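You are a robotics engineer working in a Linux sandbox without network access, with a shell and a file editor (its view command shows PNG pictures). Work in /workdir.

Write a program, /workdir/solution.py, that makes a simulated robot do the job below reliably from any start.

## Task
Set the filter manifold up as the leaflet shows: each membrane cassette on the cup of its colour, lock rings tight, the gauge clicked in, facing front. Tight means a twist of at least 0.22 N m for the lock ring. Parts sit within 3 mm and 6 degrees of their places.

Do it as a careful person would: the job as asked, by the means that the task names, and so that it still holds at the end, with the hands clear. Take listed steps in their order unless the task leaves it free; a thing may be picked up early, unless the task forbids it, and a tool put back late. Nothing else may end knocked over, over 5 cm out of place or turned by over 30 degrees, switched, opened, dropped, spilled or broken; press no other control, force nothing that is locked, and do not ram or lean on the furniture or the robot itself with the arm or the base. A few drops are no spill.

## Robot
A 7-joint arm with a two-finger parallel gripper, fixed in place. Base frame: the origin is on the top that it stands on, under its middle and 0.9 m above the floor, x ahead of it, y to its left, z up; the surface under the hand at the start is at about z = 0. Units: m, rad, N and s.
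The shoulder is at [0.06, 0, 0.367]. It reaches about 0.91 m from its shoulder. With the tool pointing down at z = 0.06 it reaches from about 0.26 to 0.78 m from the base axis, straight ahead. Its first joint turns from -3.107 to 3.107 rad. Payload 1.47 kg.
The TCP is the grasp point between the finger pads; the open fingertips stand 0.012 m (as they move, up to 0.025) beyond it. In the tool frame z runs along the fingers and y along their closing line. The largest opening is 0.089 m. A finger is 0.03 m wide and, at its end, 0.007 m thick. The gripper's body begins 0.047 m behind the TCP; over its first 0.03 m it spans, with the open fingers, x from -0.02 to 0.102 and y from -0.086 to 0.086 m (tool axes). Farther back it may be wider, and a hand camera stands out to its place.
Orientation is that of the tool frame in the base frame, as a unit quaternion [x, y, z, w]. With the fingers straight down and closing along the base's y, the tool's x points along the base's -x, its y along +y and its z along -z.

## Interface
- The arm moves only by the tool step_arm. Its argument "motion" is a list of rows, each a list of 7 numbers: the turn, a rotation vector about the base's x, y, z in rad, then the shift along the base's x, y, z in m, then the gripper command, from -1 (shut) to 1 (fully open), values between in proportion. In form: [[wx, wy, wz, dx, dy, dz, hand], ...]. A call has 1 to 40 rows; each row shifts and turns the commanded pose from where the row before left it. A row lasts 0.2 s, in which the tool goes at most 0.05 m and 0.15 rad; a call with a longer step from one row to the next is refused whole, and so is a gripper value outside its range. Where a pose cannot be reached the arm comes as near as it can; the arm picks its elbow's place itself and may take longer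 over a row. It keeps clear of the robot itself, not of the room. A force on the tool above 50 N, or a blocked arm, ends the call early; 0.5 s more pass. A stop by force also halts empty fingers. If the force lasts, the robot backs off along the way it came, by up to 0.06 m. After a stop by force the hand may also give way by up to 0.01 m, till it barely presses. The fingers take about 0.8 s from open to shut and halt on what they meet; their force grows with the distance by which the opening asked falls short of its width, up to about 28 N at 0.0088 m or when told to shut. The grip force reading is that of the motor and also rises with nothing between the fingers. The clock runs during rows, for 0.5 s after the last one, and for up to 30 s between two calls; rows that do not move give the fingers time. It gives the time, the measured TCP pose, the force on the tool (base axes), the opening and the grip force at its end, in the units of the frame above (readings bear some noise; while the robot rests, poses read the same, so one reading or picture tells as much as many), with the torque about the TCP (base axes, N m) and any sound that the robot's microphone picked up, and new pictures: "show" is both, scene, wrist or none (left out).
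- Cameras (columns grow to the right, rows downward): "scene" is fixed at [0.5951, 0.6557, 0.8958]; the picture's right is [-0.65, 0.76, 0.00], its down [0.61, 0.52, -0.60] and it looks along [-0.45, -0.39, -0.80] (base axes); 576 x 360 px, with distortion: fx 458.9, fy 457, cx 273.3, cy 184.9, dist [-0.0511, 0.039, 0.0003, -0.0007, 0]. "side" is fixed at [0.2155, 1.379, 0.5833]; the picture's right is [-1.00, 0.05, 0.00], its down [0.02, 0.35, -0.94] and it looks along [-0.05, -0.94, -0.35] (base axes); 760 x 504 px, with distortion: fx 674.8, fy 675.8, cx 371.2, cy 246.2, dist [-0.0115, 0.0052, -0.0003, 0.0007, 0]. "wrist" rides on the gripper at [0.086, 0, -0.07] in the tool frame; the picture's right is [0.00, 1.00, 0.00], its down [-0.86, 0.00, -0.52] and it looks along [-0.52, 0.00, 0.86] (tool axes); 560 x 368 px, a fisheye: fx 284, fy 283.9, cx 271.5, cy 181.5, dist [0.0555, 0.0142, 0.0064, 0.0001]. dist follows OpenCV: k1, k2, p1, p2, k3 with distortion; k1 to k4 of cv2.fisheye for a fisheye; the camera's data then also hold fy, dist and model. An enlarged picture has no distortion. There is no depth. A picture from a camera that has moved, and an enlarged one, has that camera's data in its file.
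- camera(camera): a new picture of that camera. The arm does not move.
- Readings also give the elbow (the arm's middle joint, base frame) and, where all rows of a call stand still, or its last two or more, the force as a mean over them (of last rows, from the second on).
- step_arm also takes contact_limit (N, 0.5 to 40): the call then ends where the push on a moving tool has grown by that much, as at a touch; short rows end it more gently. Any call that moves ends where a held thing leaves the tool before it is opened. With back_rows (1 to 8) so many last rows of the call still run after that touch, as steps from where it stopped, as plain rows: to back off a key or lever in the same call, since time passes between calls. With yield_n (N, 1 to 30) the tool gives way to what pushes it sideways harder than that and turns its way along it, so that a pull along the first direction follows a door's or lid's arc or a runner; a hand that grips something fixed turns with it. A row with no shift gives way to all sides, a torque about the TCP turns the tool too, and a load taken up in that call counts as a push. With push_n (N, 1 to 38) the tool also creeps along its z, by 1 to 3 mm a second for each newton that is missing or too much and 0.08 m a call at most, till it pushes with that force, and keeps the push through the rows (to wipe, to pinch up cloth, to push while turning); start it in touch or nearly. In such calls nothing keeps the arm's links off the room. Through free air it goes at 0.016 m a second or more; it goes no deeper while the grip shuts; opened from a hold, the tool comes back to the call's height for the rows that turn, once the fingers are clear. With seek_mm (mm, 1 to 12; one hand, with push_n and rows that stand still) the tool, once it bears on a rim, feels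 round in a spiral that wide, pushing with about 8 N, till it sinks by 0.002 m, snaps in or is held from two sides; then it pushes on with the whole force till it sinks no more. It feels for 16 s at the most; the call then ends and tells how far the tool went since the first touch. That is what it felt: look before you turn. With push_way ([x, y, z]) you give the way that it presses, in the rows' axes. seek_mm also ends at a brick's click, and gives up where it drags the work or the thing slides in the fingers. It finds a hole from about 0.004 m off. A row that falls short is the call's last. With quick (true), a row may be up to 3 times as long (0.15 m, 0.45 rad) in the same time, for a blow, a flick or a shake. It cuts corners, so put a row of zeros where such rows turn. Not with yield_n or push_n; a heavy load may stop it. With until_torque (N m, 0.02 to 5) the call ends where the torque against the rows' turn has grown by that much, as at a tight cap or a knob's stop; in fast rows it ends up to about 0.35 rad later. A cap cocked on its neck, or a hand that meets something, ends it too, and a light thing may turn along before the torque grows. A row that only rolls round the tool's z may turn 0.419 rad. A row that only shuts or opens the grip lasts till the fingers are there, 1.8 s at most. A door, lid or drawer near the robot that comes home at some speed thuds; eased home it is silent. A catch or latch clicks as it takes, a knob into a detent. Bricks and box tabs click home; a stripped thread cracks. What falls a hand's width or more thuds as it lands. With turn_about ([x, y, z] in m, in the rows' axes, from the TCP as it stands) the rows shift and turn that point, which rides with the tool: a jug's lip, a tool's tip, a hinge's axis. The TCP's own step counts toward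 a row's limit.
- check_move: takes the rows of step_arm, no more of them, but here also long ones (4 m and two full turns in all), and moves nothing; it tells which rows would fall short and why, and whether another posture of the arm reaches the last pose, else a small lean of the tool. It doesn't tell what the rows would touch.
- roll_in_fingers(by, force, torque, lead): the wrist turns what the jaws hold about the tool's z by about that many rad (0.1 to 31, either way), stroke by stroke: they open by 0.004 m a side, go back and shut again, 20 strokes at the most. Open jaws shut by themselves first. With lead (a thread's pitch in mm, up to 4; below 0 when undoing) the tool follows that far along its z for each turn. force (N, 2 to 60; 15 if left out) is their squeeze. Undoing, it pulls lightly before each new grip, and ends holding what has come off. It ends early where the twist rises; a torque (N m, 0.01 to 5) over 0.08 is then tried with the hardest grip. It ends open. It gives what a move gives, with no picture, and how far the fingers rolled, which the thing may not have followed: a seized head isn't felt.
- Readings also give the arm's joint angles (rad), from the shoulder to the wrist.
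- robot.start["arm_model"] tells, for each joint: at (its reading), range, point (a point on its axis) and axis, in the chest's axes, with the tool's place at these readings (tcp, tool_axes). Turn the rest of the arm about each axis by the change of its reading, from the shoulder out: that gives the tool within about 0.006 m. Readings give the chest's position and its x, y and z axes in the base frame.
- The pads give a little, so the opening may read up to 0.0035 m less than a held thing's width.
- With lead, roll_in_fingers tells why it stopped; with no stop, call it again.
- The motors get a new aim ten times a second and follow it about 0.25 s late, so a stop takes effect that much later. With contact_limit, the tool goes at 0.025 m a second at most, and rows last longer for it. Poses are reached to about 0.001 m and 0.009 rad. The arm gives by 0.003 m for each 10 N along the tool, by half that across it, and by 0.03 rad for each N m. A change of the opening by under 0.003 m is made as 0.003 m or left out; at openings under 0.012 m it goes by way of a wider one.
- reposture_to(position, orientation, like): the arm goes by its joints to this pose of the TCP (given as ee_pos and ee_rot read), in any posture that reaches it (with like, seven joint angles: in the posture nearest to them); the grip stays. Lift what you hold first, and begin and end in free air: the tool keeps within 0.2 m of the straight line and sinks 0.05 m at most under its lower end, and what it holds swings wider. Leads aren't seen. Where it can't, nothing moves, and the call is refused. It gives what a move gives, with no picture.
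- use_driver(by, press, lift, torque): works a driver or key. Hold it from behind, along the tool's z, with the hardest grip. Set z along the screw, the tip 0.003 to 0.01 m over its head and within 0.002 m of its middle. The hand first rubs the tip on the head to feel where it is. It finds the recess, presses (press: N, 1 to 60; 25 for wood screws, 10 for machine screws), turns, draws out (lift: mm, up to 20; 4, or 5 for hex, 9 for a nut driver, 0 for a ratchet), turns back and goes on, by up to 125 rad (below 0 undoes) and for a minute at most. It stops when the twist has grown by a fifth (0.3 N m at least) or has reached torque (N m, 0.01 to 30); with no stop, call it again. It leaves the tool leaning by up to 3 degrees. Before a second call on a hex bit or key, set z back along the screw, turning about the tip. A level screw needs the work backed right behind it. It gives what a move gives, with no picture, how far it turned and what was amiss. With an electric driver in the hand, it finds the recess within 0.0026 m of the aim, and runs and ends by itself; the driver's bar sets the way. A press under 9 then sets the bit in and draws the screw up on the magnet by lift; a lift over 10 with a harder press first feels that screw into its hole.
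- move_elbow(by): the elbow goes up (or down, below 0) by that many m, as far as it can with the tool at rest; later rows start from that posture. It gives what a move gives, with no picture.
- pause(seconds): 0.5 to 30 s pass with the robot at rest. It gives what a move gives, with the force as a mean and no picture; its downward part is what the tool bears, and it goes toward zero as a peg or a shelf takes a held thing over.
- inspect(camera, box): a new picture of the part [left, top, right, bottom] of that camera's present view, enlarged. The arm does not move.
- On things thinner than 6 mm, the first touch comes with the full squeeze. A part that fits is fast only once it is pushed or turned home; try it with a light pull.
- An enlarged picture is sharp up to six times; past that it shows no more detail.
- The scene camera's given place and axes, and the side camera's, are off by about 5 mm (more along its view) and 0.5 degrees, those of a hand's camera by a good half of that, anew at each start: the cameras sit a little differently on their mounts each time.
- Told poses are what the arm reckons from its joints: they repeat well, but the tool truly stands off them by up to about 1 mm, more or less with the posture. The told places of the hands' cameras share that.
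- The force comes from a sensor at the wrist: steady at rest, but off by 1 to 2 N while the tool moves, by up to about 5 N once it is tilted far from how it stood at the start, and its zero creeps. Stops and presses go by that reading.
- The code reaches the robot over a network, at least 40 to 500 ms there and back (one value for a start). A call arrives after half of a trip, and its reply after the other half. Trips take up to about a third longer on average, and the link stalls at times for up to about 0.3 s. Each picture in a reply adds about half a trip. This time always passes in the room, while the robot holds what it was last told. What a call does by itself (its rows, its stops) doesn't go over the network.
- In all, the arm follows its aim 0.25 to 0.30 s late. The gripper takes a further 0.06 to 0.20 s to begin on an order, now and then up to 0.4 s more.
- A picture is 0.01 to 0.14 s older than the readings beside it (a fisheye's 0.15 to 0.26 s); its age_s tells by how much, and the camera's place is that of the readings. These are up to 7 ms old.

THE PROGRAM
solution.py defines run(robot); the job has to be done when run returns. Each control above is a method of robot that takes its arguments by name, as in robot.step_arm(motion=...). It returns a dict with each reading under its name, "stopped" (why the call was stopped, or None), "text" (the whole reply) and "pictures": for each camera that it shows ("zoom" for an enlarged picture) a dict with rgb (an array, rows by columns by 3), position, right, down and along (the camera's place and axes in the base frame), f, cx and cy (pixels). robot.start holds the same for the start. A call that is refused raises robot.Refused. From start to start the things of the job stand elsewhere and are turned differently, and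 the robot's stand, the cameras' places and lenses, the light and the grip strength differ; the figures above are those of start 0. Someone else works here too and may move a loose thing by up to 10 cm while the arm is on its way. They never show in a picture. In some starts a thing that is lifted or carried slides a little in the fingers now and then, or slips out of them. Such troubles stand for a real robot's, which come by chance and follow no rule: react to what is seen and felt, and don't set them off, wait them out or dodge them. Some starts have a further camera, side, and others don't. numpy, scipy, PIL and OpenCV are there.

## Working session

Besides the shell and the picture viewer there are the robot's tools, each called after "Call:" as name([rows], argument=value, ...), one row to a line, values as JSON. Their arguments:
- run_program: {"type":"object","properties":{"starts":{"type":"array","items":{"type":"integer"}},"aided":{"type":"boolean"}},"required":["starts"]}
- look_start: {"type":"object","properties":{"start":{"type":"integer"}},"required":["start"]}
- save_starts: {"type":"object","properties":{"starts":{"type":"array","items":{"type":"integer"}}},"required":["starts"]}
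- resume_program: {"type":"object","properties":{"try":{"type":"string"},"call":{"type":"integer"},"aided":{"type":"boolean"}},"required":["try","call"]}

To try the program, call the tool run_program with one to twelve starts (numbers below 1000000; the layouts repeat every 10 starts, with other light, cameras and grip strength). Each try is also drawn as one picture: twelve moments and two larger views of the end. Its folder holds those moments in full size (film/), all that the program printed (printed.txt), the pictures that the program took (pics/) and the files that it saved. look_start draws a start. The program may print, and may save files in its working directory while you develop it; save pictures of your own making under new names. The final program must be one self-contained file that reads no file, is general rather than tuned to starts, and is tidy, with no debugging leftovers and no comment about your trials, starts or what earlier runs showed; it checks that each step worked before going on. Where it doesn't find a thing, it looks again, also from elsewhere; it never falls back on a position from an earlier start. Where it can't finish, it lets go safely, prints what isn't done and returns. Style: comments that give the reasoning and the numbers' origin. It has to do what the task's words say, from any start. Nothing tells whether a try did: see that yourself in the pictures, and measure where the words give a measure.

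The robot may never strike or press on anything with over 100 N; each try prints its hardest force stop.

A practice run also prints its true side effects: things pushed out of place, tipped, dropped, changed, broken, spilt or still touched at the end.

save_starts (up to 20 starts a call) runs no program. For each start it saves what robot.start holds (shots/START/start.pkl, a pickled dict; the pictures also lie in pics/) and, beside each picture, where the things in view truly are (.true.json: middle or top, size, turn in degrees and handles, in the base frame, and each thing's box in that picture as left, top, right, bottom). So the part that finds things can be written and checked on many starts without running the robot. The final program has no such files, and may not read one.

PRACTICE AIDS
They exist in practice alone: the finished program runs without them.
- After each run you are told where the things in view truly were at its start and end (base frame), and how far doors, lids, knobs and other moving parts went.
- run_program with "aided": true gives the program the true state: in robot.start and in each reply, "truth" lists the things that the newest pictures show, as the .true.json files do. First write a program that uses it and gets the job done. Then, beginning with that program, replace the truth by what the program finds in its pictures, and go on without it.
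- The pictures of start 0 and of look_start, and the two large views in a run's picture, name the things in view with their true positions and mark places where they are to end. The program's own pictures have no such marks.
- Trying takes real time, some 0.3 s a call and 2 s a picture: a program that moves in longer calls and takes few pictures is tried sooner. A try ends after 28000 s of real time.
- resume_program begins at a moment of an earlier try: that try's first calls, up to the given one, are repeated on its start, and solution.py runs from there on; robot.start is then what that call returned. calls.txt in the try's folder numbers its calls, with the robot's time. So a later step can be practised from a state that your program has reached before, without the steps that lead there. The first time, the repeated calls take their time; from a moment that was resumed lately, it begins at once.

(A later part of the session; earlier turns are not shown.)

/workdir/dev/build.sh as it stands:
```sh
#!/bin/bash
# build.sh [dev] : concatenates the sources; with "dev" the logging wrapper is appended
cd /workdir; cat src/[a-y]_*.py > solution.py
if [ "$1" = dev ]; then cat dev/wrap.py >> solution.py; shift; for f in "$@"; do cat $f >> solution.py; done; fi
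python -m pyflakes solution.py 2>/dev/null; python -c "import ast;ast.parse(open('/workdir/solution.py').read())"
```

View /tmp/s282.png

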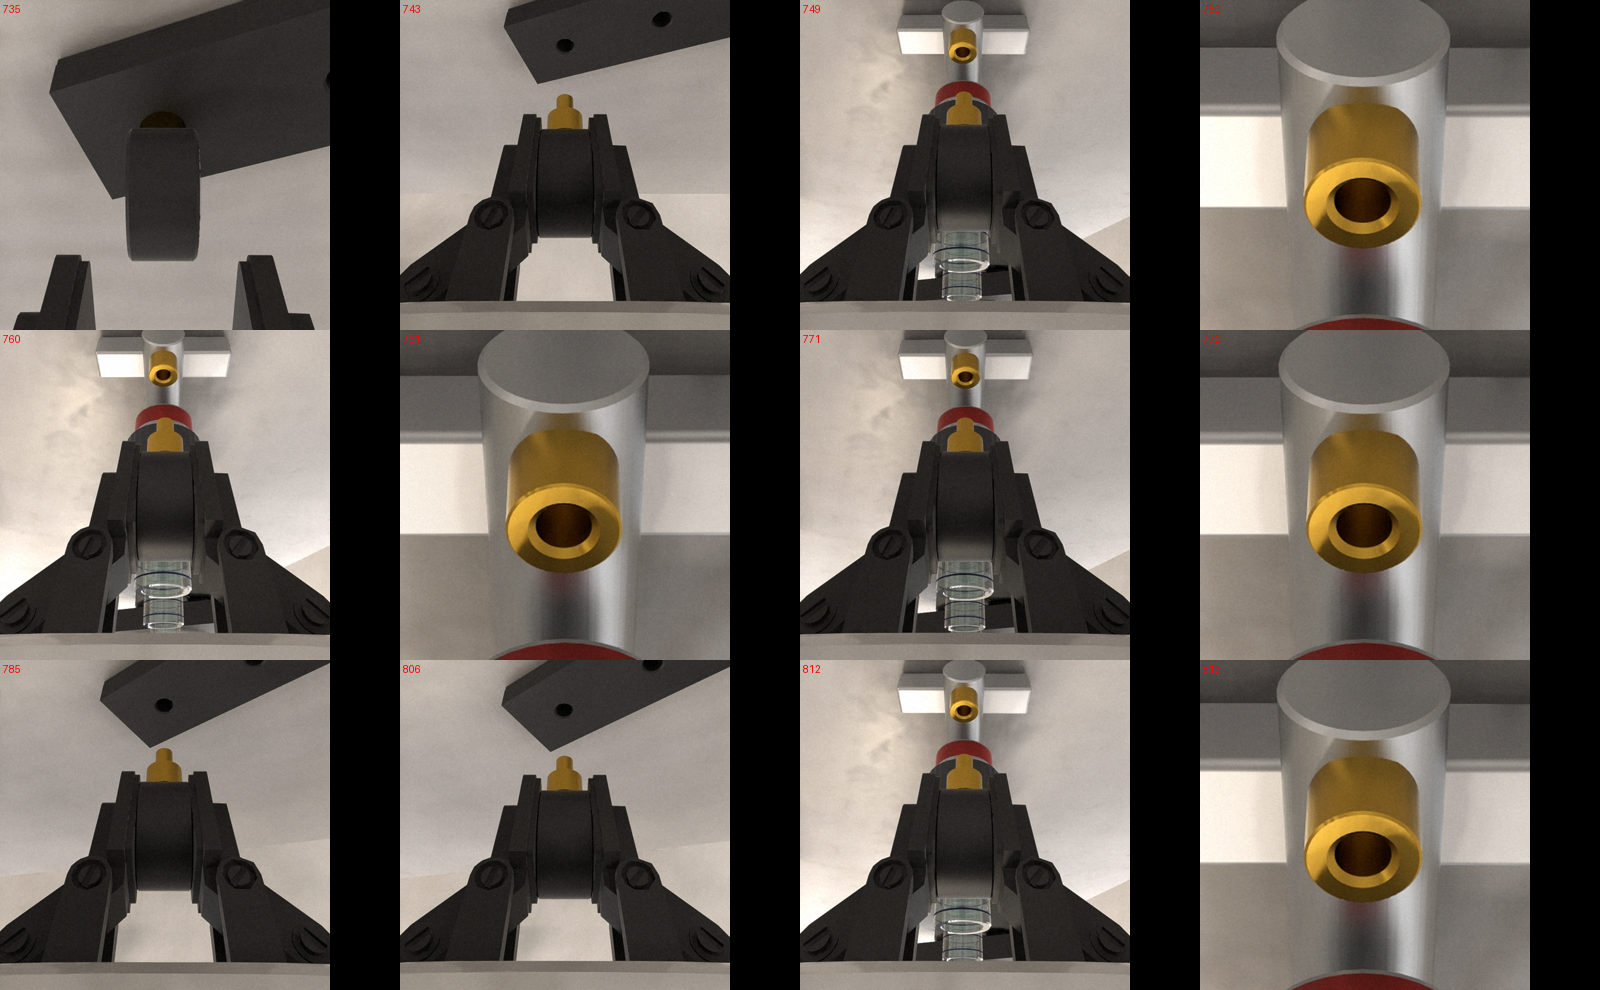

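```bash
cd /workdir; cat runs/04[4-9]_*/printed.txt runs/051*/printed.txt runs/055*/printed.txt | sed 's/(.*)//' | sort | uniq -c | sort -rn | head -20; for d in runs/04[4-9]_* runs/051_*; do awk -v d=$d '/=== fit gauge/{g=1} g&&/go_in short/{printf "%s ", $5} g&&/locate_held/{match($0,/err \[[^]]*\]/); printf "%s ", substr($0,RSTART+4,RLENGTH-4)} END{if(g)print d}' $d/log.txt; done | cut -c1-200 | tail -45
```

```text
     39 The manifold is set up.
     10 cassette : no grasp was found that brings the part to its seat
      8 cassette : the fingers did not close on the part
      5 lock ring : the part slipped out of the fingers
      2 support : the part slipped out of the fingers
      2 gauge : the part is not fast
      2 
      1 or
      1 lock ring : the seat is not seen where it was
      1 lock ring : the part can't be brought to its seat as it is held
      1 lock ring : the fingers did not close on the part
      1 gauge : the part would not go onto its seat
      1 gauge : the part can't be brought to its seat as it is held
      1 cassette : the part slipped out of the fingers
      1 cassette : the part is not seen where it was
      1 ^^^^^^^^^^^^
      1 ValueError: min iterable argument is empty
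      1 Stopped: too many troubles in a row.  Not done: cassette .
      1 Stopped: the manifold was not found.  Not done: support .
      1 RuntimeError: practice limit
-0.3 [0.1 1.  0.4] [-0.6 -0.4  0.7] 3.4 runs/046_start50
-0.6 [-0.2  0.   0.3] [-0.   0.3  0.6] 3.4 runs/046_start51
-0.6 [ 0.4  0.4 -0.4] [-0.   0.   0.4] 0.8 -0.1 [ 1.   0.6 -0. ] [ 0.7 -0.2  0.4] 3.4 runs/046_start52
-1.0 [-0.1  0.5 -0.1] [ 0.2 -0.4 -0.1] 2.9 runs/046_start53
0.4 [0.6 0.9 0.2] [-0.3  3.2 -0.1] 2.7 runs/046_start54
0.6 [ 0.8 -1.3 -0.3] [ 1.2 -1.2 -0.1] 3.1 runs/046_start55
-0.7 [ 0.1  0.1 -0.6] [ 0.3 -0.4 -0.1] 0.2 0.1 [0.2 0.1 0.3] [ 0.2 -0.2  0.2] 2.7 runs/046_start59
-0.1 [-1.   0.2  1. ] [-0.9 -0.4  1.4] 4.1 runs/046_start67
-0.4 [-0.3 -0.1  1.4] [ 0.7 -0.6  0.3] 0.4 0.7 [-0.7 -0.4 -0.1] [ 0.4 -0.3  0.9] 3.6 runs/048_start53
-0.3 [-0.   0.2 -0.3] [ 0.4 -0.   0.2] 3.3 runs/049_start60
-0.3 [-0.4 -0.4  0.6] [ 0.3 -0.4  0.3] 2.9 runs/049_start61
-1.2 [-0.6  0.4 -0.7] [-0.5  0.1  0.3] 0.6 -0.3 [-1.   0.2  0.6] [-0.3 -0.2  0.6] 3.6 runs/049_start62
-0.3 [-0.5 -0.1  0.4] [-0.5 -0.7  0.8] 3.1 runs/049_start63
-0.4 [0.4 0.  1. ] [ 0.3  2.2 -0.3] [ 0.5  1.8 -0.3] 10.4 runs/049_start64
-0.3 [ 0.6  0.1 -0.5] [0.3 0.2 0. ] 3.0 runs/049_start65
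0.1 [ 0.1 -0.6  0.6] [-0.1 -0.3  1. ] 12.9 runs/049_start66
0.2 [ 0.2 -0.   0.1] [ 0.5 -0.2  0.5] 3.2 runs/049_start68
-0.1 [ 0.3 -0.3 -0.8] [ 0.3  0.8 -0.4] 2.7 runs/049_start69
0.3 [0.1 0.5 0.5] [-0.4  0.   0.6] 2.9 runs/049_start77
0.3 [0.6 0.3 0.7] [-0.3 -0.5  2.6] 15.7 [-0.4  0.1  1. ] 3.2 1.4 runs/051_start170
0.4 [-0.5  0.4  0.6] [-0.5  0.3  1.3] 3.7 1.6 runs/051_start171
0.8 [-1.7 -0.2  0.1] [-1.2 -1.1  0.2] -0.0 -0.1 [-0.7 -0.6  0.3] [-0.7 -0.8 -0.1] 2.7 1.0 1.1 runs/051_start172
-0.5 [-0.4  0.3  0.2] [ 0.3 -0.1  0.3] 3.0 1.7 runs/051_start173
-0.0 [ 0.  -0.4  0.2] [ 0.1 -0.5  0.3] 2.9 1.6 runs/051_start174
0.0 [-0.5 -0.7  0.1] [-0.  -0.3  0.6] 3.2 0.5 0.4 runs/051_start175
0.5 [ 0.5 -1.2 -0.5] [0.2 0.4 0. ] 2.3 1.7 runs/051_start176
0.2 [0.4 0.2 0.9] [-0.2  0.4  0.1] 3.4 1.2 runs/051_start177
-1.1 [ 0.9 -1.1  1.4] [0.3 0.3 0.1] [0.3 0.1 0.2] 3.0 1.3 runs/051_start178
-0.3 [ 0.6  0.  -0.4] [-0.1  0.3 -0.3] 2.5 1.5 runs/051_start179
```

```bash
cd /workdir; dev/build.sh dev
```

```text
(no output)
```

Call:
run_program(starts=[390,391,392,393,394,395,396,397,398,399], aided=true)

```text
start 390: the program ran to its end; ended at 1661 s after 766 calls; force stops 0; side effects: none; picture: runs/056_start390/film.png
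truly, at the start (base frame, m): filter manifold middle [0.26, 0.082, 0.038], turned -92.0 degrees; filter support middle [0.133, -0.146, 0.023], turned -107.0 degrees; blue membrane cassette middle [0.113, 0.269, 0.006], turned -69.0 degrees; filter funnel middle [0.233, 0.321, 0.038], turned -81.0 degrees; filter support middle [0.115, -0.203, 0.023], turned -107.0 degrees; yellow membrane cassette middle [0.088, 0.449, 0.006], turned -60.0 degrees; filter funnel middle [0.295, 0.318, 0.038], turned -108.0 degrees; filter support middle [0.098, -0.26, 0.023], turned -107.0 degrees; red membrane cassette middle [0.163, 0.292, 0.006], turned -80.0 degrees; filter funnel middle [0.164, 0.486, 0.038], turned -94.0 degrees; lock ring middle [0.227, -0.141, 0.016], turned -69.0 degrees; lock ring middle [0.326, -0.179, 0.016], turned -124.0 degrees; lock ring middle [0.233, -0.27, 0.016], turned -58.0 degrees; vacuum gauge middle [0.08, -0.318, 0.04], turned -107.0 degrees; filter manifold leaflet middle [0.506, 0.166, 0.133], turned -108.0 degrees
truly, at the end (base frame, m): filter manifold middle [0.26, 0.082, 0.038], turned -92.0 degrees; filter support middle [0.133, -0.146, 0.023], turned -107.0 degrees; blue membrane cassette middle [0.113, 0.269, 0.006], turned -69.0 degrees; filter funnel middle [0.233, 0.321, 0.038], turned -81.0 degrees; filter support middle [0.115, -0.203, 0.023], turned -107.0 degrees; yellow membrane cassette middle [0.088, 0.449, 0.006], turned -60.0 degrees; filter funnel middle [0.295, 0.318, 0.038], turned -108.0 degrees; filter support middle [-0.031, -0.126, 0.016], turned -55.0 degrees; red membrane cassette middle [0.163, 0.292, 0.006], turned -80.0 degrees; filter funnel middle [0.164, 0.486, 0.038], turned -94.0 degrees; lock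 ring middle [0.227, -0.141, 0.016], turned -69.0 degrees; lock ring middle [0.326, -0.179, 0.016], turned -124.0 degrees; lock ring middle [0.233, -0.27, 0.016], turned -58.0 degrees; vacuum gauge middle [0.08, -0.318, 0.04], turned -107.0 degrees; stem holder middle [0.107, -0.232, 0.01], turned -107.0 degrees
support (blue): the part slipped out of the fingers
support (blue): the part is not seen where it was
or('practice limit')
                                                                                                                 ^^^^^^^^^^^^^^^^^^^^^^^^^^^^^^^^^^^^
RuntimeError: practice limit

start 391: the program ran to its end; ended at 1094 s after 687 calls; force stops 0; side effects: none; picture: runs/056_start391/film.png
truly, at the start (base frame, m): filter manifold middle [0.291, 0.098, 0.038], turned -115.0 degrees; filter support middle [0.081, -0.153, 0.023], turned -60.0 degrees; blue membrane cassette middle [0.125, 0.249, 0.006], turned -86.0 degrees; filter funnel middle [0.317, 0.324, 0.038], turned -77.0 degrees; filter support middle [0.112, -0.205, 0.023], turned -60.0 degrees; yellow membrane cassette middle [0.164, 0.363, 0.006], turned -94.0 degrees; filter funnel middle [0.243, 0.39, 0.038], turned -67.0 degrees; filter support middle [0.142, -0.256, 0.023], turned -60.0 degrees; red membrane cassette middle [0.079, 0.284, 0.006], turned -56.0 degrees; filter funnel middle [0.359, 0.493, 0.038], turned -115.0 degrees; lock ring middle [0.266, -0.159, 0.016], turned -102.0 degrees; lock ring middle [0.348, -0.21, 0.016], turned -67.0 degrees; lock ring middle [0.261, -0.322, 0.016], turned -107.0 degrees; vacuum gauge middle [0.173, -0.308, 0.04], turned -60.0 degrees; ball pot middle [0.207, 0.632, 0.018], turned -82.0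 degrees; lock nut middle [0.31, 0.68, 0.011], turned -90.0 degrees
truly, at the end (base frame, m): filter manifold middle [0.291, 0.098, 0.038], turned -115.0 degrees; blue membrane cassette middle [0.324, 0.171, 0.084], turned -117.0 degrees; filter funnel middle [0.249, 0.007, 0.121], turned -133.0 degrees; yellow membrane cassette middle [0.286, 0.089, 0.084], turned -147.0 degrees; filter funnel middle [0.286, 0.089, 0.121], turned -62.0 degrees; filter support middle [0.324, 0.171, 0.066], turned 171.0 degrees; red membrane cassette middle [0.249, 0.007, 0.084], turned -122.0 degrees; filter funnel middle [0.324, 0.171, 0.121], turned 162.0 degrees; lock ring middle [0.249, 0.007, 0.084], turned -147.0 degrees; lock ring middle [0.287, 0.089, 0.084], turned 13.0 degrees; lock ring middle [0.324, 0.171, 0.084], turned -127.0 degrees; vacuum gauge middle [0.227, -0.04, 0.074], turned -115.0 degrees; stem holder middle [0.127, -0.231, 0.01], turned -60.0 degrees; filter manifold leaflet middle [0.565, 0.055, 0.133], turned -102.0 degrees
The manifold is set up.

start 392: the program ran to its end; ended at 1302 s after 752 calls; force stops 0; side effects: none; picture: runs/056_start392/film.png
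truly, at the start (base frame, m): filter manifold middle [0.472, -0.157, 0.038], turned -24.0 degrees; filter support middle [0.566, -0.394, 0.023], turned -26.0 degrees; blue membrane cassette middle [0.318, 0.112, 0.006], turned -36.0 degrees; filter funnel middle [0.355, 0.039, 0.038], turned -72.0 degrees; filter support middle [0.62, -0.42, 0.023], turned -26.0 degrees; yellow membrane cassette middle [0.201, 0.027, 0.006], turned -34.0 degrees; filter funnel middle [0.302, 0.186, 0.038], turned -53.0 degrees; filter support middle [0.673, -0.447, 0.023], turned -26.0 degrees; red membrane cassette middle [0.2, -0.067, 0.006], turned -8.0 degrees; filter funnel middle [0.195, 0.191, 0.038], turned -49.0 degrees; lock ring middle [0.728, -0.179, 0.016], turned -57.0 degrees; lock ring middle [0.691, -0.264, 0.016], turned -57.0 degrees; lock ring middle [0.837, -0.268, 0.016], turned -56.0 degrees; vacuum gauge middle [0.727, -0.473, 0.04], turned -26.0 degrees; filter manifold leaflet middle [0.63, 0.102, 0.133], turned -38.0 degrees; lock nut middle [0.092, 0.346, 0.011], turned -45.0 degrees
truly, at the end (base frame, m): filter manifold middle [0.473, -0.157, 0.038], turned -24.0 degrees; filter support middle [0.482, -0.161, 0.066], turned -36.0 degrees; blue membrane cassette middle [0.4, -0.125, 0.084], turned 2.0 degrees; filter funnel middle [0.482, -0.161, 0.121], turned -81.0 degrees; filter support middle [0.4, -0.125, 0.066], turned -4.0 degrees; yellow membrane cassette middle [0.482, -0.161, 0.084], turned 32.0 degrees; filter funnel middle [0.4, -0.125, 0.121], turned -121.0 degrees; filter support middle [0.564, -0.198, 0.066], turned -8.0 degrees; red membrane cassette middle [0.564, -0.198, 0.084], turned -113.0 degrees; filter funnel middle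 [0.565, -0.198, 0.121], turned -145.0 degrees; lock ring middle [0.482, -0.161, 0.084], turned 25.0 degrees; lock ring middle [0.564, -0.197, 0.084], turned -84.0 degrees; lock ring middle [0.4, -0.125, 0.084], turned 142.0 degrees; vacuum gauge middle [0.612, -0.218, 0.074], turned -24.0 degrees; stem holder middle [0.646, -0.433, 0.01], turned -26.0 degrees; filter manifold leaflet middle [0.63, 0.102, 0.133], turned -38.0 degrees
support (blue): the part slipped out of the fingers
The manifold is set up.

start 393: the program ran to its end; ended at 1072 s after 665 calls; force stops 0; side effects: none; picture: runs/056_start393/film.png
truly, at the start (base frame, m): filter manifold middle [0.309, 0.091, 0.038], turned -85.0 degrees; filter support middle [0.175, -0.184, 0.023], turned -106.0 degrees; blue membrane cassette middle [0.148, 0.362, 0.006], turned -110.0 degrees; filter funnel middle [0.273, 0.3, 0.038], turned -94.0 degrees; filter support middle [0.158, -0.241, 0.023], turned -106.0 degrees; yellow membrane cassette middle [0.051, 0.405, 0.006], turned -100.0 degrees; filter funnel middle [0.373, 0.315, 0.038], turned -105.0 degrees; filter support middle [0.141, -0.299, 0.023], turned -106.0 degrees; red membrane cassette middle [0.171, 0.256, 0.006], turned -65.0 degrees; filter funnel middle [0.267, 0.452, 0.038], turned -69.0 degrees; lock ring middle [0.333, -0.139, 0.016], turned -94.0 degrees; lock ring middle [0.294, -0.222, 0.016], turned -102.0 degrees; lock ring middle [0.267, -0.332, 0.016], turned -61.0 degrees; vacuum gauge middle [0.124, -0.356, 0.04], turned -106.0 degrees; filter manifold leaflet middle [0.541, 0.046, 0.133], turned -76.0 degrees
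truly, at the end (base frame, m): filter manifold middle [0.309, 0.091, 0.038], turned -85.0 degrees; filter support middle [0.317, -0.009, 0.066], turned -102.0 degrees; blue membrane cassette middle [0.302, 0.171, 0.084], turned -130.0 degrees; filter funnel middle [0.317, -0.008, 0.121], turned -123.0 degrees; filter support middle [0.31, 0.081, 0.066], turned -13.0 degrees; yellow membrane cassette middle [0.31, 0.081, 0.084], turned 123.0 degrees; filter funnel middle [0.31, 0.081, 0.121], turned -115.0 degrees; filter support middle [0.302, 0.171, 0.066], turned 78.0 degrees; red membrane cassette middle [0.317, -0.009, 0.084], turned -128.0 degrees; filter funnel middle [0.303, 0.171, 0.121], turned -121.0 degrees; lock ring middle [0.317, -0.008, 0.084], turned -169.0 degrees; lock ring middle [0.31, 0.081, 0.084], turned -130.0 degrees; lock ring middle [0.302, 0.171, 0.084], turned -80.0 degrees; vacuum gauge middle [0.322, -0.06, 0.074], turned -85.0 degrees; filter manifold leaflet middle [0.541, 0.046, 0.133], turned -76.0 degrees; stem holder middle [0.149, -0.27, 0.01], turned -106.0 degrees
The manifold is set up.

start 394: the program ran to its end; ended at 1124 s after 669 calls; force stops 0; side effects: none; picture: runs/056_start394/film.png
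truly, at the start (base frame, m): filter manifold middle [0.286, 0.244, 0.038], turned -88.0 degrees; filter support middle [0.189, 0.069, 0.023], turned -94.0 degrees; blue membrane cassette middle [0.279, 0.538, 0.006], turned -94.0 degrees; filter funnel middle [0.131, 0.42, 0.038], turned -98.0 degrees; filter support middle [0.184, 0.009, 0.023], turned -94.0 degrees; yellow membrane cassette middle [0.081, 0.58, 0.006], turned -91.0 degrees; filter funnel middle [0.298, 0.456, 0.038], turned -70.0 degrees; filter support middle [0.18, -0.051, 0.023], turned -94.0 degrees; red membrane cassette middle [0.119, 0.489, 0.006], turned -97.0 degrees; filter funnel middle [0.388, 0.608, 0.038], turned -115.0 degrees; lock ring middle [0.3, 0.018, 0.016], turned -91.0 degrees; lock ring middle [0.305, -0.051, 0.016], turned -92.0 degrees; lock ring middle [0.39, -0.093, 0.016], turned -78.0 degrees; vacuum gauge middle [0.176, -0.111, 0.04], turned -94.0 degrees
truly, at the end (base frame, m): filter manifold middle [0.286, 0.244, 0.038], turned -88.0 degrees; filter support middle [0.283, 0.324, 0.066], turned 28.0 degrees; blue membrane cassette middle [0.283, 0.324, 0.084], turned -115.0 degrees; filter funnel middle [0.29, 0.144, 0.121], turned -126.0 degrees; yellow membrane cassette middle [0.286, 0.234, 0.084], turned -157.0 degrees; filter funnel middle [0.287, 0.234, 0.121], turned -145.0 degrees; red membrane cassette middle [0.289, 0.144, 0.084], turned 168.0 degrees; filter funnel middle [0.283, 0.324, 0.121], turned -50.0 degrees; lock ring middle [0.289, 0.144, 0.084], turned -141.0 degrees; lock ring middle [0.286, 0.234, 0.084], turned -111.0 degrees; lock ring middle [0.283, 0.324, 0.084], turned 7.0 degrees; vacuum gauge middle [0.291, 0.092, 0.074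], turned -88.0 degrees; filter manifold leaflet middle [0.502, 0.203, 0.133], turned -99.0 degrees; stem holder middle [0.182, -0.021, 0.01], turned -94.0 degrees
The manifold is set up.

start 395: the program ran to its end; ended at 1403 s after 715 calls; force stops 0; side effects: none; picture: runs/056_start395/film.png
truly, at the start (base frame, m): filter manifold middle [0.313, 0.261, 0.038], turned -87.0 degrees; filter support middle [0.2, 0.154, 0.023], turned -93.0 degrees; blue membrane cassette middle [0.078, 0.515, 0.006], turned -56.0 degrees; filter funnel middle [0.267, 0.519, 0.038], turned -119.0 degrees; filter support middle [0.198, 0.094, 0.023], turned -93.0 degrees; yellow membrane cassette middle [0.122, 0.612, 0.006], turned -114.0 degrees; filter funnel middle [0.236, 0.589, 0.038], turned -51.0 degrees; filter support middle [0.195, 0.034, 0.023], turned -93.0 degrees; red membrane cassette middle [0.14, 0.44, 0.006], turned -88.0 degrees; filter funnel middle [0.297, 0.674, 0.038], turned -66.0 degrees; lock ring middle [0.359, 0.027, 0.016], turned -84.0 degrees; lock ring middle [0.312, -0.052, 0.016], turned -109.0 degrees; lock ring middle [0.184, -0.177, 0.016], turned -94.0 degrees; vacuum gauge middle [0.192, -0.026, 0.04], turned -93.0 degrees
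truly, at the end (base frame, m): filter manifold middle [0.313, 0.26, 0.038], turned -87.0 degrees; filter support middle [0.31, 0.34, 0.066], turned -75.0 degrees; blue membrane cassette middle [0.31, 0.34, 0.084], turned -122.0 degrees; filter funnel middle [0.318, 0.16, 0.121], turned -176.0 degrees; filter support middle [0.314, 0.25, 0.066], turned -105.0 degrees; yellow membrane cassette middle [0.314, 0.25, 0.084], turned 134.0 degrees; filter funnel middle [0.314, 0.25, 0.121], turned -94.0 degrees; filter support middle [0.318, 0.16, 0.066], turned -120.0 degrees; red membrane cassette middle [0.319, 0.16, 0.084], turned -136.0 degrees; filter funnel middle [0.31, 0.34, 0.121], turned -3.0 degrees; lock ring middle [0.309, 0.34, 0.084], turned -58.0 degrees; lock ring middle [0.314, 0.25, 0.084], turned -172.0 degrees; lock ring middle [0.318, 0.16, 0.084], turned -38.0 degrees; vacuum gauge middle [0.321, 0.108, 0.074], turned -87.0 degrees; filter manifold leaflet middle [0.551, 0.237, 0.133], turned -93.0 degrees; stem holder middle [0.196, 0.064, 0.01], turned -93.0 degrees
cassette (red): the fingers did not close on the part
The manifold is set up.

start 396: the program ran to its end; ended at 1352 s after 718 calls; force stops 0; side effects: none; picture: runs/056_start396/film.png
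truly, at the start (base frame, m): filter manifold middle [0.232, 0.087, 0.038], turned -97.0 degrees; filter support middle [0.108, -0.162, 0.023], turned -114.0 degrees; blue membrane cassette middle [0.196, 0.379, 0.006], turned -78.0 degrees; filter funnel middle [0.243, 0.307, 0.038], turned -98.0 degrees; filter support middle [0.084, -0.217, 0.023], turned -114.0 degrees; yellow membrane cassette middle [0.256, 0.434, 0.006], turned -104.0 degrees; filter funnel middle [0.361, 0.415, 0.038], turned -92.0 degrees; filter support middle [0.06, -0.272, 0.023], turned -114.0 degrees; red membrane cassette middle [0.097, 0.258, 0.006], turned -119.0 degrees; filter funnel middle [0.226, 0.501, 0.038], turned -79.0 degrees; lock ring middle [0.376, -0.169, 0.016], turned -65.0 degrees; lock ring middle [0.214, -0.18, 0.016], turned -74.0 degrees; lock ring middle [0.223, -0.315, 0.016], turned -99.0 degrees; vacuum gauge middle [0.036, -0.327, 0.04], turned -114.0 degrees; filter manifold leaflet middle [0.482, 0.125, 0.133], turned -76.0 degrees
truly, at the end (base frame, m): filter manifold middle [0.232, 0.088, 0.038], turned -97.0 degrees; filter support middle [0.219, -0.012, 0.066], turned 0.0 degrees; blue membrane cassette middle [0.241, 0.167, 0.084], turned -93.0 degrees; filter funnel middle [0.219, -0.012, 0.121], turned 109.0 degrees; filter support middle [0.231, 0.078, 0.066], turned -2.0 degrees; yellow membrane cassette middle [0.231, 0.078, 0.084], turned 121.0 degrees; filter funnel middle [0.231, 0.078, 0.121], turned -140.0 degrees; filter support middle [0.241, 0.167, 0.066], turned 74.0 degrees; red membrane cassette middle [0.219, -0.012, 0.084], turned 47.0 degrees; filter funnel middle [0.241, 0.167, 0.121], turned -128.0 degrees; lock ring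 middle [0.241, 0.167, 0.084], turned -18.0 degrees; lock ring middle [0.22, -0.012, 0.084], turned -70.0 degrees; lock ring middle [0.231, 0.078, 0.084], turned -123.0 degrees; vacuum gauge middle [0.213, -0.063, 0.074], turned -97.0 degrees; filter manifold leaflet middle [0.482, 0.125, 0.133], turned -76.0 degrees; stem holder middle [0.072, -0.244, 0.01], turned -114.0 degrees
The manifold is set up.

start 397: the program ran to its end; ended at 986 s after 455 calls; force stops 0; side effects: none; picture: runs/056_start397/film.png
truly, at the start (base frame, m): filter manifold middle [0.312, -0.05, 0.038], turned -87.0 degrees; filter support middle [0.123, -0.185, 0.023], turned -88.0 degrees; blue membrane cassette middle [0.121, 0.26, 0.006], turned -122.0 degrees; filter funnel middle [0.292, 0.157, 0.038], turned -104.0 degrees; filter support middle [0.126, -0.245, 0.023], turned -88.0 degrees; yellow membrane cassette middle [0.115, 0.352, 0.006], turned -114.0 degrees; filter funnel middle [0.241, 0.289, 0.038], turned -73.0 degrees; filter support middle [0.128, -0.305, 0.023], turned -88.0 degrees; red membrane cassette middle [0.207, 0.152, 0.006], turned -63.0 degrees; filter funnel middle [0.349, 0.302, 0.038], turned -54.0 degrees; lock ring middle [0.207, -0.198, 0.016], turned -88.0 degrees; lock ring middle [0.315, -0.332, 0.016], turned -122.0 degrees; lock ring middle [0.372, -0.451, 0.016], turned -84.0 degrees; vacuum gauge middle [0.131, -0.365, 0.04], turned -88.0 degrees; filter manifold leaflet middle [0.481, -0.061, 0.133], turned -90.0 degrees
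truly, at the end (base frame, m): filter manifold middle [0.312, -0.05, 0.038], turned -87.0 degrees; filter support middle [0.317, -0.15, 0.066], turned -69.0 degrees; blue membrane cassette middle [0.037, 0.215, 0.006], turned -134.0 degrees; filter funnel middle [0.292, 0.157, 0.038], turned -104.0 degrees; filter support middle [0.313, -0.06, 0.066], turned -24.0 degrees; yellow membrane cassette middle [0.115, 0.352, 0.006], turned -114.0 degrees; filter funnel middle [0.241, 0.289, 0.038], turned -73.0 degrees; filter support middle [0.308, 0.03, 0.066], turned 50.0 degrees; red membrane cassette middle [0.207, 0.152, 0.006], turned -63.0 degrees; filter funnel middle [0.349, 0.302, 0.038], turned -54.0 degrees; lock ring middle [0.207, -0.198, 0.016], turned -88.0 degrees; lock ring middle [0.315, -0.332, 0.016], turned -122.0 degrees; lock ring middle [0.372, -0.451, 0.016], turned -84.0 degrees; vacuum gauge middle [0.131, -0.365, 0.04], turned -88.0 degrees
cassette (blue): the fingers did not close on the part
cassette (blue): no grasp was found that brings the part to its seat
cassette (blue): no grasp was found that brings the part to its seat
cassette (blue): no grasp was found that brings the part to its seat
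cassette (blue): no grasp was found that brings the part to its seat
cassette (blue): no grasp was found that brings the part to its seat
cassette (blue): no grasp was found that brings the part to its seat
cassette (blue): no grasp was found that brings the part to its seat
cassette (blue): no grasp was found that brings the part to its seat
cassette (blue): no grasp was found that brings the part to its seat
cassette (blue): no grasp was found that brings the part to its seat
Stopped: too many troubles in a row.  Not done: cassette (blue), cassette (yellow), cassette (red), funnel (blue), funnel (yellow), funnel (red), lock ring (blue), lock ring (yellow), lock ring (red), gauge (port).

start 398: the program ran to its end; ended at 1262 s after 715 calls; force stops 0; side effects: none; picture: runs/056_start398/film.png
truly, at the start (base frame, m): filter manifold middle [0.224, -0.21, 0.038], turned -109.0 degrees; filter support middle [0.148, -0.435, 0.023], turned -75.0 degrees; blue membrane cassette middle [0.173, 0.053, 0.006], turned -54.0 degrees; filter funnel middle [0.369, 0.007, 0.038], turned -103.0 degrees; filter support middle [0.164, -0.493, 0.023], turned -75.0 degrees; yellow membrane cassette middle [0.31, 0.105, 0.006], turned -52.0 degrees; filter funnel middle [0.236, 0.089, 0.038], turned -91.0 degrees; filter support middle [0.18, -0.55, 0.023], turned -75.0 degrees; red membrane cassette middle [0.292, 0.028, 0.006], turned -90.0 degrees; filter funnel middle [0.384, 0.166, 0.038], turned -105.0 degrees; lock ring middle [0.383, -0.433, 0.016], turned -79.0 degrees; lock ring middle [0.298, -0.509, 0.016], turned -113.0 degrees; lock ring middle [0.369, -0.654, 0.016], turned -101.0 degrees; vacuum gauge middle [0.196, -0.608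, 0.04], turned -75.0 degrees; filter manifold leaflet middle [0.569, -0.326, 0.133], turned -102.0 degrees
truly, at the end (base frame, m): filter manifold middle [0.224, -0.209, 0.038], turned -109.0 degrees; filter support middle [0.192, -0.305, 0.066], turned -81.0 degrees; filter funnel middle [0.221, -0.219, 0.121], turned -86.0 degrees; filter support middle [0.221, -0.219, 0.066], turned -3.0 degrees; yellow membrane cassette middle [0.221, -0.219, 0.084], turned -48.0 degrees; filter funnel middle [0.192, -0.305, 0.121], turned 164.0 degrees; filter support middle [0.25, -0.134, 0.066], turned -22.0 degrees; red membrane cassette middle [0.192, -0.305, 0.084], turned -173.0 degrees; filter funnel middle [0.25, -0.134, 0.121], turned 179.0 degrees; lock ring middle [0.221, -0.219, 0.084], turned 4.0 degrees; lock ring middle [0.192, -0.304, 0.084], turned 180.0 degrees; lock ring middle [0.25, -0.134, 0.084], turned 99.0 degrees; vacuum gauge middle [0.176, -0.353, 0.074], turned -109.0 degrees; stem holder middle [0.172, -0.521, 0.01], turned -75.0 degrees
lock ring (yellow): the fingers did not close on the part
The manifold is set up.

start 399: the program ran to its end; ended at 1140 s after 691 calls; force stops 0; side effects: none; picture: runs/056_start399/film.png
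truly, at the start (base frame, m): filter manifold middle [0.216, 0.286, 0.038], turned -109.0 degrees; filter support middle [0.169, 0.018, 0.023], turned -87.0 degrees; blue membrane cassette middle [0.238, 0.593, 0.006], turned -102.0 degrees; filter funnel middle [0.388, 0.511, 0.038], turned -109.0 degrees; filter support middle [0.172, -0.042, 0.023], turned -87.0 degrees; yellow membrane cassette middle [0.089, 0.51, 0.006], turned -58.0 degrees; filter funnel middle [0.355, 0.608, 0.038], turned -115.0 degrees; filter support middle [0.176, -0.102, 0.023], turned -87.0 degrees; red membrane cassette middle [0.198, 0.533, 0.006], turned -104.0 degrees; filter funnel middle [0.303, 0.543, 0.038], turned -57.0 degrees; lock ring middle [0.344, 0.027, 0.016], turned -81.0 degrees; lock ring middle [0.422, 0.012, 0.016], turned -109.0 degrees; lock ring middle [0.274, -0.168, 0.016], turned -121.0 degrees; vacuum gauge middle [0.179, -0.162, 0.04], turned -87.0 degrees; filter manifold leaflet middle [0.586, 0.287, 0.133], turned -102.0 degrees
truly, at the end (base frame, m): filter manifold middle [0.215, 0.286, 0.038], turned -109.0 degrees; filter support middle [0.182, 0.192, 0.066], turned -46.0 degrees; blue membrane cassette middle [0.242, 0.361, 0.084], turned -160.0 degrees; filter funnel middle [0.212, 0.277, 0.121], turned -115.0 degrees; filter support middle [0.212, 0.277, 0.066], turned -136.0 degrees; yellow membrane cassette middle [0.212, 0.277, 0.084], turned -73.0 degrees; filter funnel middle [0.242, 0.361, 0.121], turned -61.0 degrees; filter support middle [0.242, 0.361, 0.066], turned -91.0 degrees; red membrane cassette middle [0.182, 0.192, 0.084], turned -133.0 degrees; filter funnel middle [0.182, 0.192, 0.121], turned -73.0 degrees; lock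 ring middle [0.212, 0.277, 0.084], turned -106.0 degrees; lock ring middle [0.242, 0.361, 0.084], turned -14.0 degrees; lock ring middle [0.182, 0.192, 0.084], turned -85.0 degrees; vacuum gauge middle [0.165, 0.143, 0.074], turned -109.0 degrees; stem holder middle [0.174, -0.072, 0.01], turned -87.0 degrees; filter manifold leaflet middle [0.586, 0.287, 0.133], turned -102.0 degrees
The manifold is set up.
```

```bash
cd /workdir; dev/build.sh; cmp solution.py /tmp/solution_055.py && echo same; python dev/margins.py 056 | cut -c1-260; grep -h "press " runs/056_*/log.txt | cut -c1-120
```

```text
same
tart390 tw  cpu 1218.95 | 150:P  support (blue): the part slipped out of the finge ; 174:noconfirm ; 183:noconfirm ; 230:noconfirm ; 237:noconfirm ; 243:noconfirm ; 302:noconfirm ; 308:noconfirm ; 315:noconfirm ; 323:noconfirm ; 351:noconfirm ; 357:noconfirm ;
tart391 tw 0.42 0.41 0.39  cpu 186.040 | 492:lock ring yellow short 2.0 miss 0.3 ; 576:lock ring red short 2.7 miss 1.1 ; press -1.5999999999999999 snap 
tart392 tw 0.39 0.38 0.37  cpu 246.396 | 132:P  support (blue): the part slipped out of the finge ; 153:support blue nograsp ; 181:support yellow nograsp ; 210:support red nograsp ; 472:lock ring blue short 2.0 miss 1.2 ; 555:lock ring yellow short 2.7 miss 0.
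tart393 tw 0.39 0.37 0.40  cpu 171.219 | press 16.1 snap 
tart394 tw 0.36 0.38 0.42  cpu 172.033 | 577:lock ring red short 1.9 miss 0.1 ; press -3.4999999999999996 snap 
tart395 tw 0.44 0.36 0.36  cpu 203.411 | 272:P  cassette (red): the fingers did not close on the  ; press 18.6 snap 
tart396 tw 0.42 0.36 0.36  cpu 198.237 | 429:lock ring blue short 2.0 miss 0.4 ; 520:lock ring yellow short 2.3 miss 0.5 ; 612:lock ring red short 2.1 miss 0.5 ; press -1.5999999999999999 snap 
tart397 tw  cpu 467.285 | 219:P  cassette (blue): the fingers did not close on the ; 243:cassette blue nograsp ; 264:P  cassette (blue): no grasp was found that brings t ; 264:cassette blue nograsp ; 285:P  cassette (blue): no grasp was found that brings t ; 2
tart398 tw 0.36 0.44 0.37  cpu 187.691 | 149:support blue short 6.6 miss 0.4 ; 206:support red short 4.8 miss 0.5 ; 491:P  lock ring (yellow): the fingers did not close on  ; press 15.9 snap 
tart399 tw 0.38 0.37 0.42  cpu 170.570 | press 18.5 snap 
[677 1080s] press -1.5999999999999999 snap F [-0.8 -1.2 -1.9] (0s)
[743 1291s] press 19.400000000000002 snap F [-4.1  4.3  9.9] (0s)
[656 1061s] press 16.1 snap F [0.9 3.6 0.9] (0s)
[660 1111s] press -3.4999999999999996 snap F [ 1.9 -1.3 -4.7] (0s)
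[706 1389s] press 18.6 snap F [0.3 0.3 0.6] (0s)
[708 1336s] press -1.5999999999999999 snap F [ 0.8 -0.7 -2.9] (0s)
[706 1249s] press 15.9 snap F [-1.9  4.8 12.2] (0s)
[680 1125s] press 18.5 snap F [-0.3 -0.5  1.2] (0s)
```

```bash
cd /workdir; awk -F'[][ ]' '$2>=205 && $2<=290' runs/056_start397/log.txt | cut -c1-210 | head -70; ls runs/056_start397/*.pkl | grep /s | tr '\n' ' '
```

```text
[208 340s]    fit look_on/locate_seated [59] q 0.78 at [ 316.7 -150.7   48.7] tilt 0.1 support err [-0.3 -0.7 -0.3] truetilt 0
[208 340s] look_on red support sits True support grey mid [ 316.7 -150.7   65.7] tilt 0.1 support err [-0.3 -0.7 -0.3] truetilt 0 local [ 0.2  0.1 48.8] (0s)
[208 340s] === fit cassette blue
[208 340s] transfer cassette lean 15 width 25 cost 0.3 seat (1s)
[212 348s] travel True dev 0.20 (0s)
[214 349s]    fit locate/<genexpr> [60] q 0.98 at [121.4 261.1  -0.2] tilt 0.1 cassette err [ 0.4  1.1 -0.7] truetilt 0
[214 349s]    fit locate/<genexpr> [60] q 0.98 at [121.4 261.1  -0.2] tilt 0.1 cassette err [ 0.4  1.1 -0.7] truetilt 0
[216 353s]    TRUTH blue membrane cassette [ 37. 215.   6.] tilt 0 yaw -134.0
[217 355s] go_in short 0.2 F [-0.5, -0.2, 0.5] miss [-0.3  0.2] (0s)
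[219 357s] PRINT cassette (blue): the fingers did not close on the part
[219 357s] === regain [120.4 259.   30.9]
[235 379s] circle [120.4 259.   30.9] views [61, 62, 63, 64] (1s)
[235 379s] candidates cassette spots 61 [[36.0, 216.0, 6.0, 180], [46.0, 226.0, 12.0, 90], [32.0, 216.0, 12.0, 90]] (17s)
[240 404s]    fit locate/<genexpr> [65] q 0.96 at [ 37.2 215.8  10.8] tilt 179.7 cassette err [ 0.1  0.8 -0.7] truetilt 0
[240 404s]    fit locate/<genexpr> [65] q 0.96 at [ 37.1 215.9  10.8] tilt 179.7 cassette err [ 0.1  0.9 -0.7] truetilt 0
[243 408s]    fit locate/<genexpr> [65, 66] q 0.96 at [ 37.5 215.7  10.6] tilt 180.0 cassette err [ 0.5  0.7 -0.9] truetilt 0
[243 408s]    fit locate/<genexpr> [65, 66] q 0.96 at [ 37.4 215.7  10.6] tilt 180.0 cassette err [ 0.4  0.7 -0.9] truetilt 0
[243 408s]    fit locate/<genexpr> [65, 66] q 0.97 at [ 37.5 215.7  -0.2] tilt 0.1 cassette err [ 0.5  0.7 -0.7] truetilt 0
[243 408s]    fit locate/<genexpr> [65, 66] q 0.97 at [ 37.4 215.7  -0.2] tilt 0.1 cassette err [ 0.4  0.7 -0.7] truetilt 0
[243 408s]    fit locate/<genexpr> [65, 66] q 0.96 at [ 37.5 215.7  10.6] tilt 180.0 cassette err [ 0.5  0.7 -0.9] truetilt 0
[243 408s]    fit locate/<genexpr> [65, 66] q 0.96 at [ 37.4 215.7  10.6] tilt 180.0 cassette err [ 0.4  0.7 -0.9] truetilt 0
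[243 408s]    fit locate/<genexpr> [65, 66] q 0.22 at [ 38.  219.8  12.3] tilt 90.0 cassette err [6.3 3.2 6.3] truetilt 0
[243 408s]    fit locate/<genexpr> [65, 66] q 0.24 at [ 35.3 221.3  12.5] tilt 90.3 cassette err [3.6 4.6 6.5] truetilt 0
[243 408s]    fit locate/<genexpr> [65, 66] q 0.24 at [ 44.2 217.4  12.4] tilt 90.0 cassette err [2.3 4.9 6.4] truetilt 0
[243 408s]    fit locate/<genexpr> [65, 66] q 0.22 at [ 43.9 218.1  12.1] tilt 90.2 cassette err [2.1 5.6 6. ] truetilt 0
[243 408s]    fit locate/<genexpr> [65, 66] q 0.22 at [ 44.2 217.8  12.3] tilt 89.8 cassette err [2.3 5.2 6.4] truetilt 0
[243 408s]    fit locate/<genexpr> [65, 66] q 0.22 at [ 42.9 219.   12.3] tilt 90.2 cassette err [0.6 5.2 6.3] truetilt 0
[243 408s]    fit locate/<genexpr> [65, 66] q 0.23 at [ 37.3 220.3  12.3] tilt 90.1 cassette err [5.5 3.7 6.3] truetilt 0
[243 408s]    fit locate/<genexpr> [65, 66] q 0.22 at [ 34.4 222.4  12.5] tilt 89.7 cassette err [2.3 4.8 6.5] truetilt 0
[243 408s]    locate_fallen [65, 66] q 0.97 at [ 37.5 215.7  -0.2] tilt 0.1 cassette err [ 0.5  0.7 -0.7] truetilt 0 (3s)
[243 408s] confirm cassette blue mid [ 37.5 215.7   5.3] tilt 0.1 cassette err [ 0.5  0.7 -0.7] truetilt 0 (4s)
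[243 408s] take_stock missing [0, 0, 0, 0, 0] leaflets 2 (21s)
[243 408s] === fit cassette blue
[243 408s] transfer cassette NONE seat (1s)
[243 408s] transfer cassette NONE park [-10. 430.   0.] (1s)
[243 408s] transfer cassette NONE park [110. 450.   0.] (1s)
[243 408s] transfer cassette NONE park [-30. 310.   0.] (1s)
[243 408s] transfer cassette NONE park [-10. 430.   5.] (1s)
[243 408s] transfer cassette NONE park [110. 450.   5.] (1s)
[243 408s] transfer cassette NONE park [-30. 310.   5.] (1s)
[243 408s] transfer cassette NONE park [-13.9 430.    8.8] (1s)
[243 408s] transfer cassette NONE park [106.1 450.    8.8] (1s)
[243 408s] transfer cassette NONE park [-33.9 310.    8.8] (1s)
[243 408s] transfer cassette NONE park [-13.9 430.   13.8] (1s)
[243 408s] transfer cassette NONE park [106.1 450.   13.8] (1s)
[243 408s] transfer cassette NONE park [-33.9 310.   13.8] (1s)
[243 408s] transfer cassette NONE park [-15.5 430.   12.5] (1s)
[243 408s] transfer cassette NONE park [104.5 450.   12.5] (1s)
[243 408s] transfer cassette NONE park [-35.5 310.   12.5] (1s)
[243 408s] transfer cassette NONE park [-15.5 430.   17.5] (1s)
[243 408s] transfer cassette NONE park [104.5 450.   17.5] (1s)
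[243 408s] transfer cassette NONE park [-35.5 310.   17.5] (1s)
[243 408s] transfer cassette NONE park [-15.3 430.   14.9] (1s)
[243 408s] transfer cassette NONE park [104.7 450.   14.9] (1s)
[243 408s] transfer cassette NONE park [-35.3 310.   14.9] (1s)
[243 408s] transfer cassette NONE park [-15.3 430.   19.9] (1s)
[243 408s] transfer cassette NONE park [104.7 450.   19.9] (1s)
[243 408s] transfer cassette NONE park [-35.3 310.   19.9] (1s)
[243 408s] transfer cassette NONE park [-10. 430.  11.] (1s)
[243 408s] transfer cassette NONE park [110. 450.  11.] (1s)
[243 408s] transfer cassette NONE park [-30. 310.  11.] (1s)
[243 408s] transfer cassette NONE park [-10. 430.  16.] (1s)
[243 408s] transfer cassette NONE park [110. 450.  16.] (1s)
[243 408s] transfer cassette NONE park [-30. 310.  16.] (1s)
[257 446s] circle [ 37.5 215.7   5.3] views [67, 68, 69, 70] (1s)
[257 446s] candidates cassette spots 52 [[36.0, 216.0, 6.0, 180], [40.0, 220.0, 12.0, 90], [32.0, 216.0, 12.0, 90]] (12s)
[261 466s]    fit locate/<genexpr> [71] q 0.92 at [ 37.3 216.   10.7] tilt 179.8 cassette err [ 0.3  1.  -0.8] truetilt 0
[261 466s]    fit locate/<genexpr> [71] q 0.91 at [ 37.3 216.   10.7] tilt 179.8 cassette err [ 0.3  1.1 -0.8] truetilt 0
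[264 469s]    fit locate/<genexpr> [71, 72] q 0.94 at [ 37.6 215.8  10.5] tilt 179.8 cassette err [ 0.6  0.8 -1. ] truetilt 0
[264 469s]    fit locate/<genexpr> [71, 72] q 0.94 at [ 37.5 215.8  10.5] tilt 179.8 cassette err [ 0.5  0.8 -1. ] truetilt 0
runs/056_start397/s0122.pkl runs/056_start397/s0151.pkl runs/056_start397/s0179.pkl runs/056_start397/s0208.pkl runs/056_start397/s0243.pkl runs/056_start397/s0264.pkl runs/056_start397/s0285.pkl runs/056_start397/s0306.pkl runs/056_start397/s0327.pkl runs/056_start397/s0348.pkl runs/056_start397/s0369.pkl runs/056_start397/s0390.pkl runs/056_start397/s0411.pkl runs/056_start397/s0432.pkl 
```

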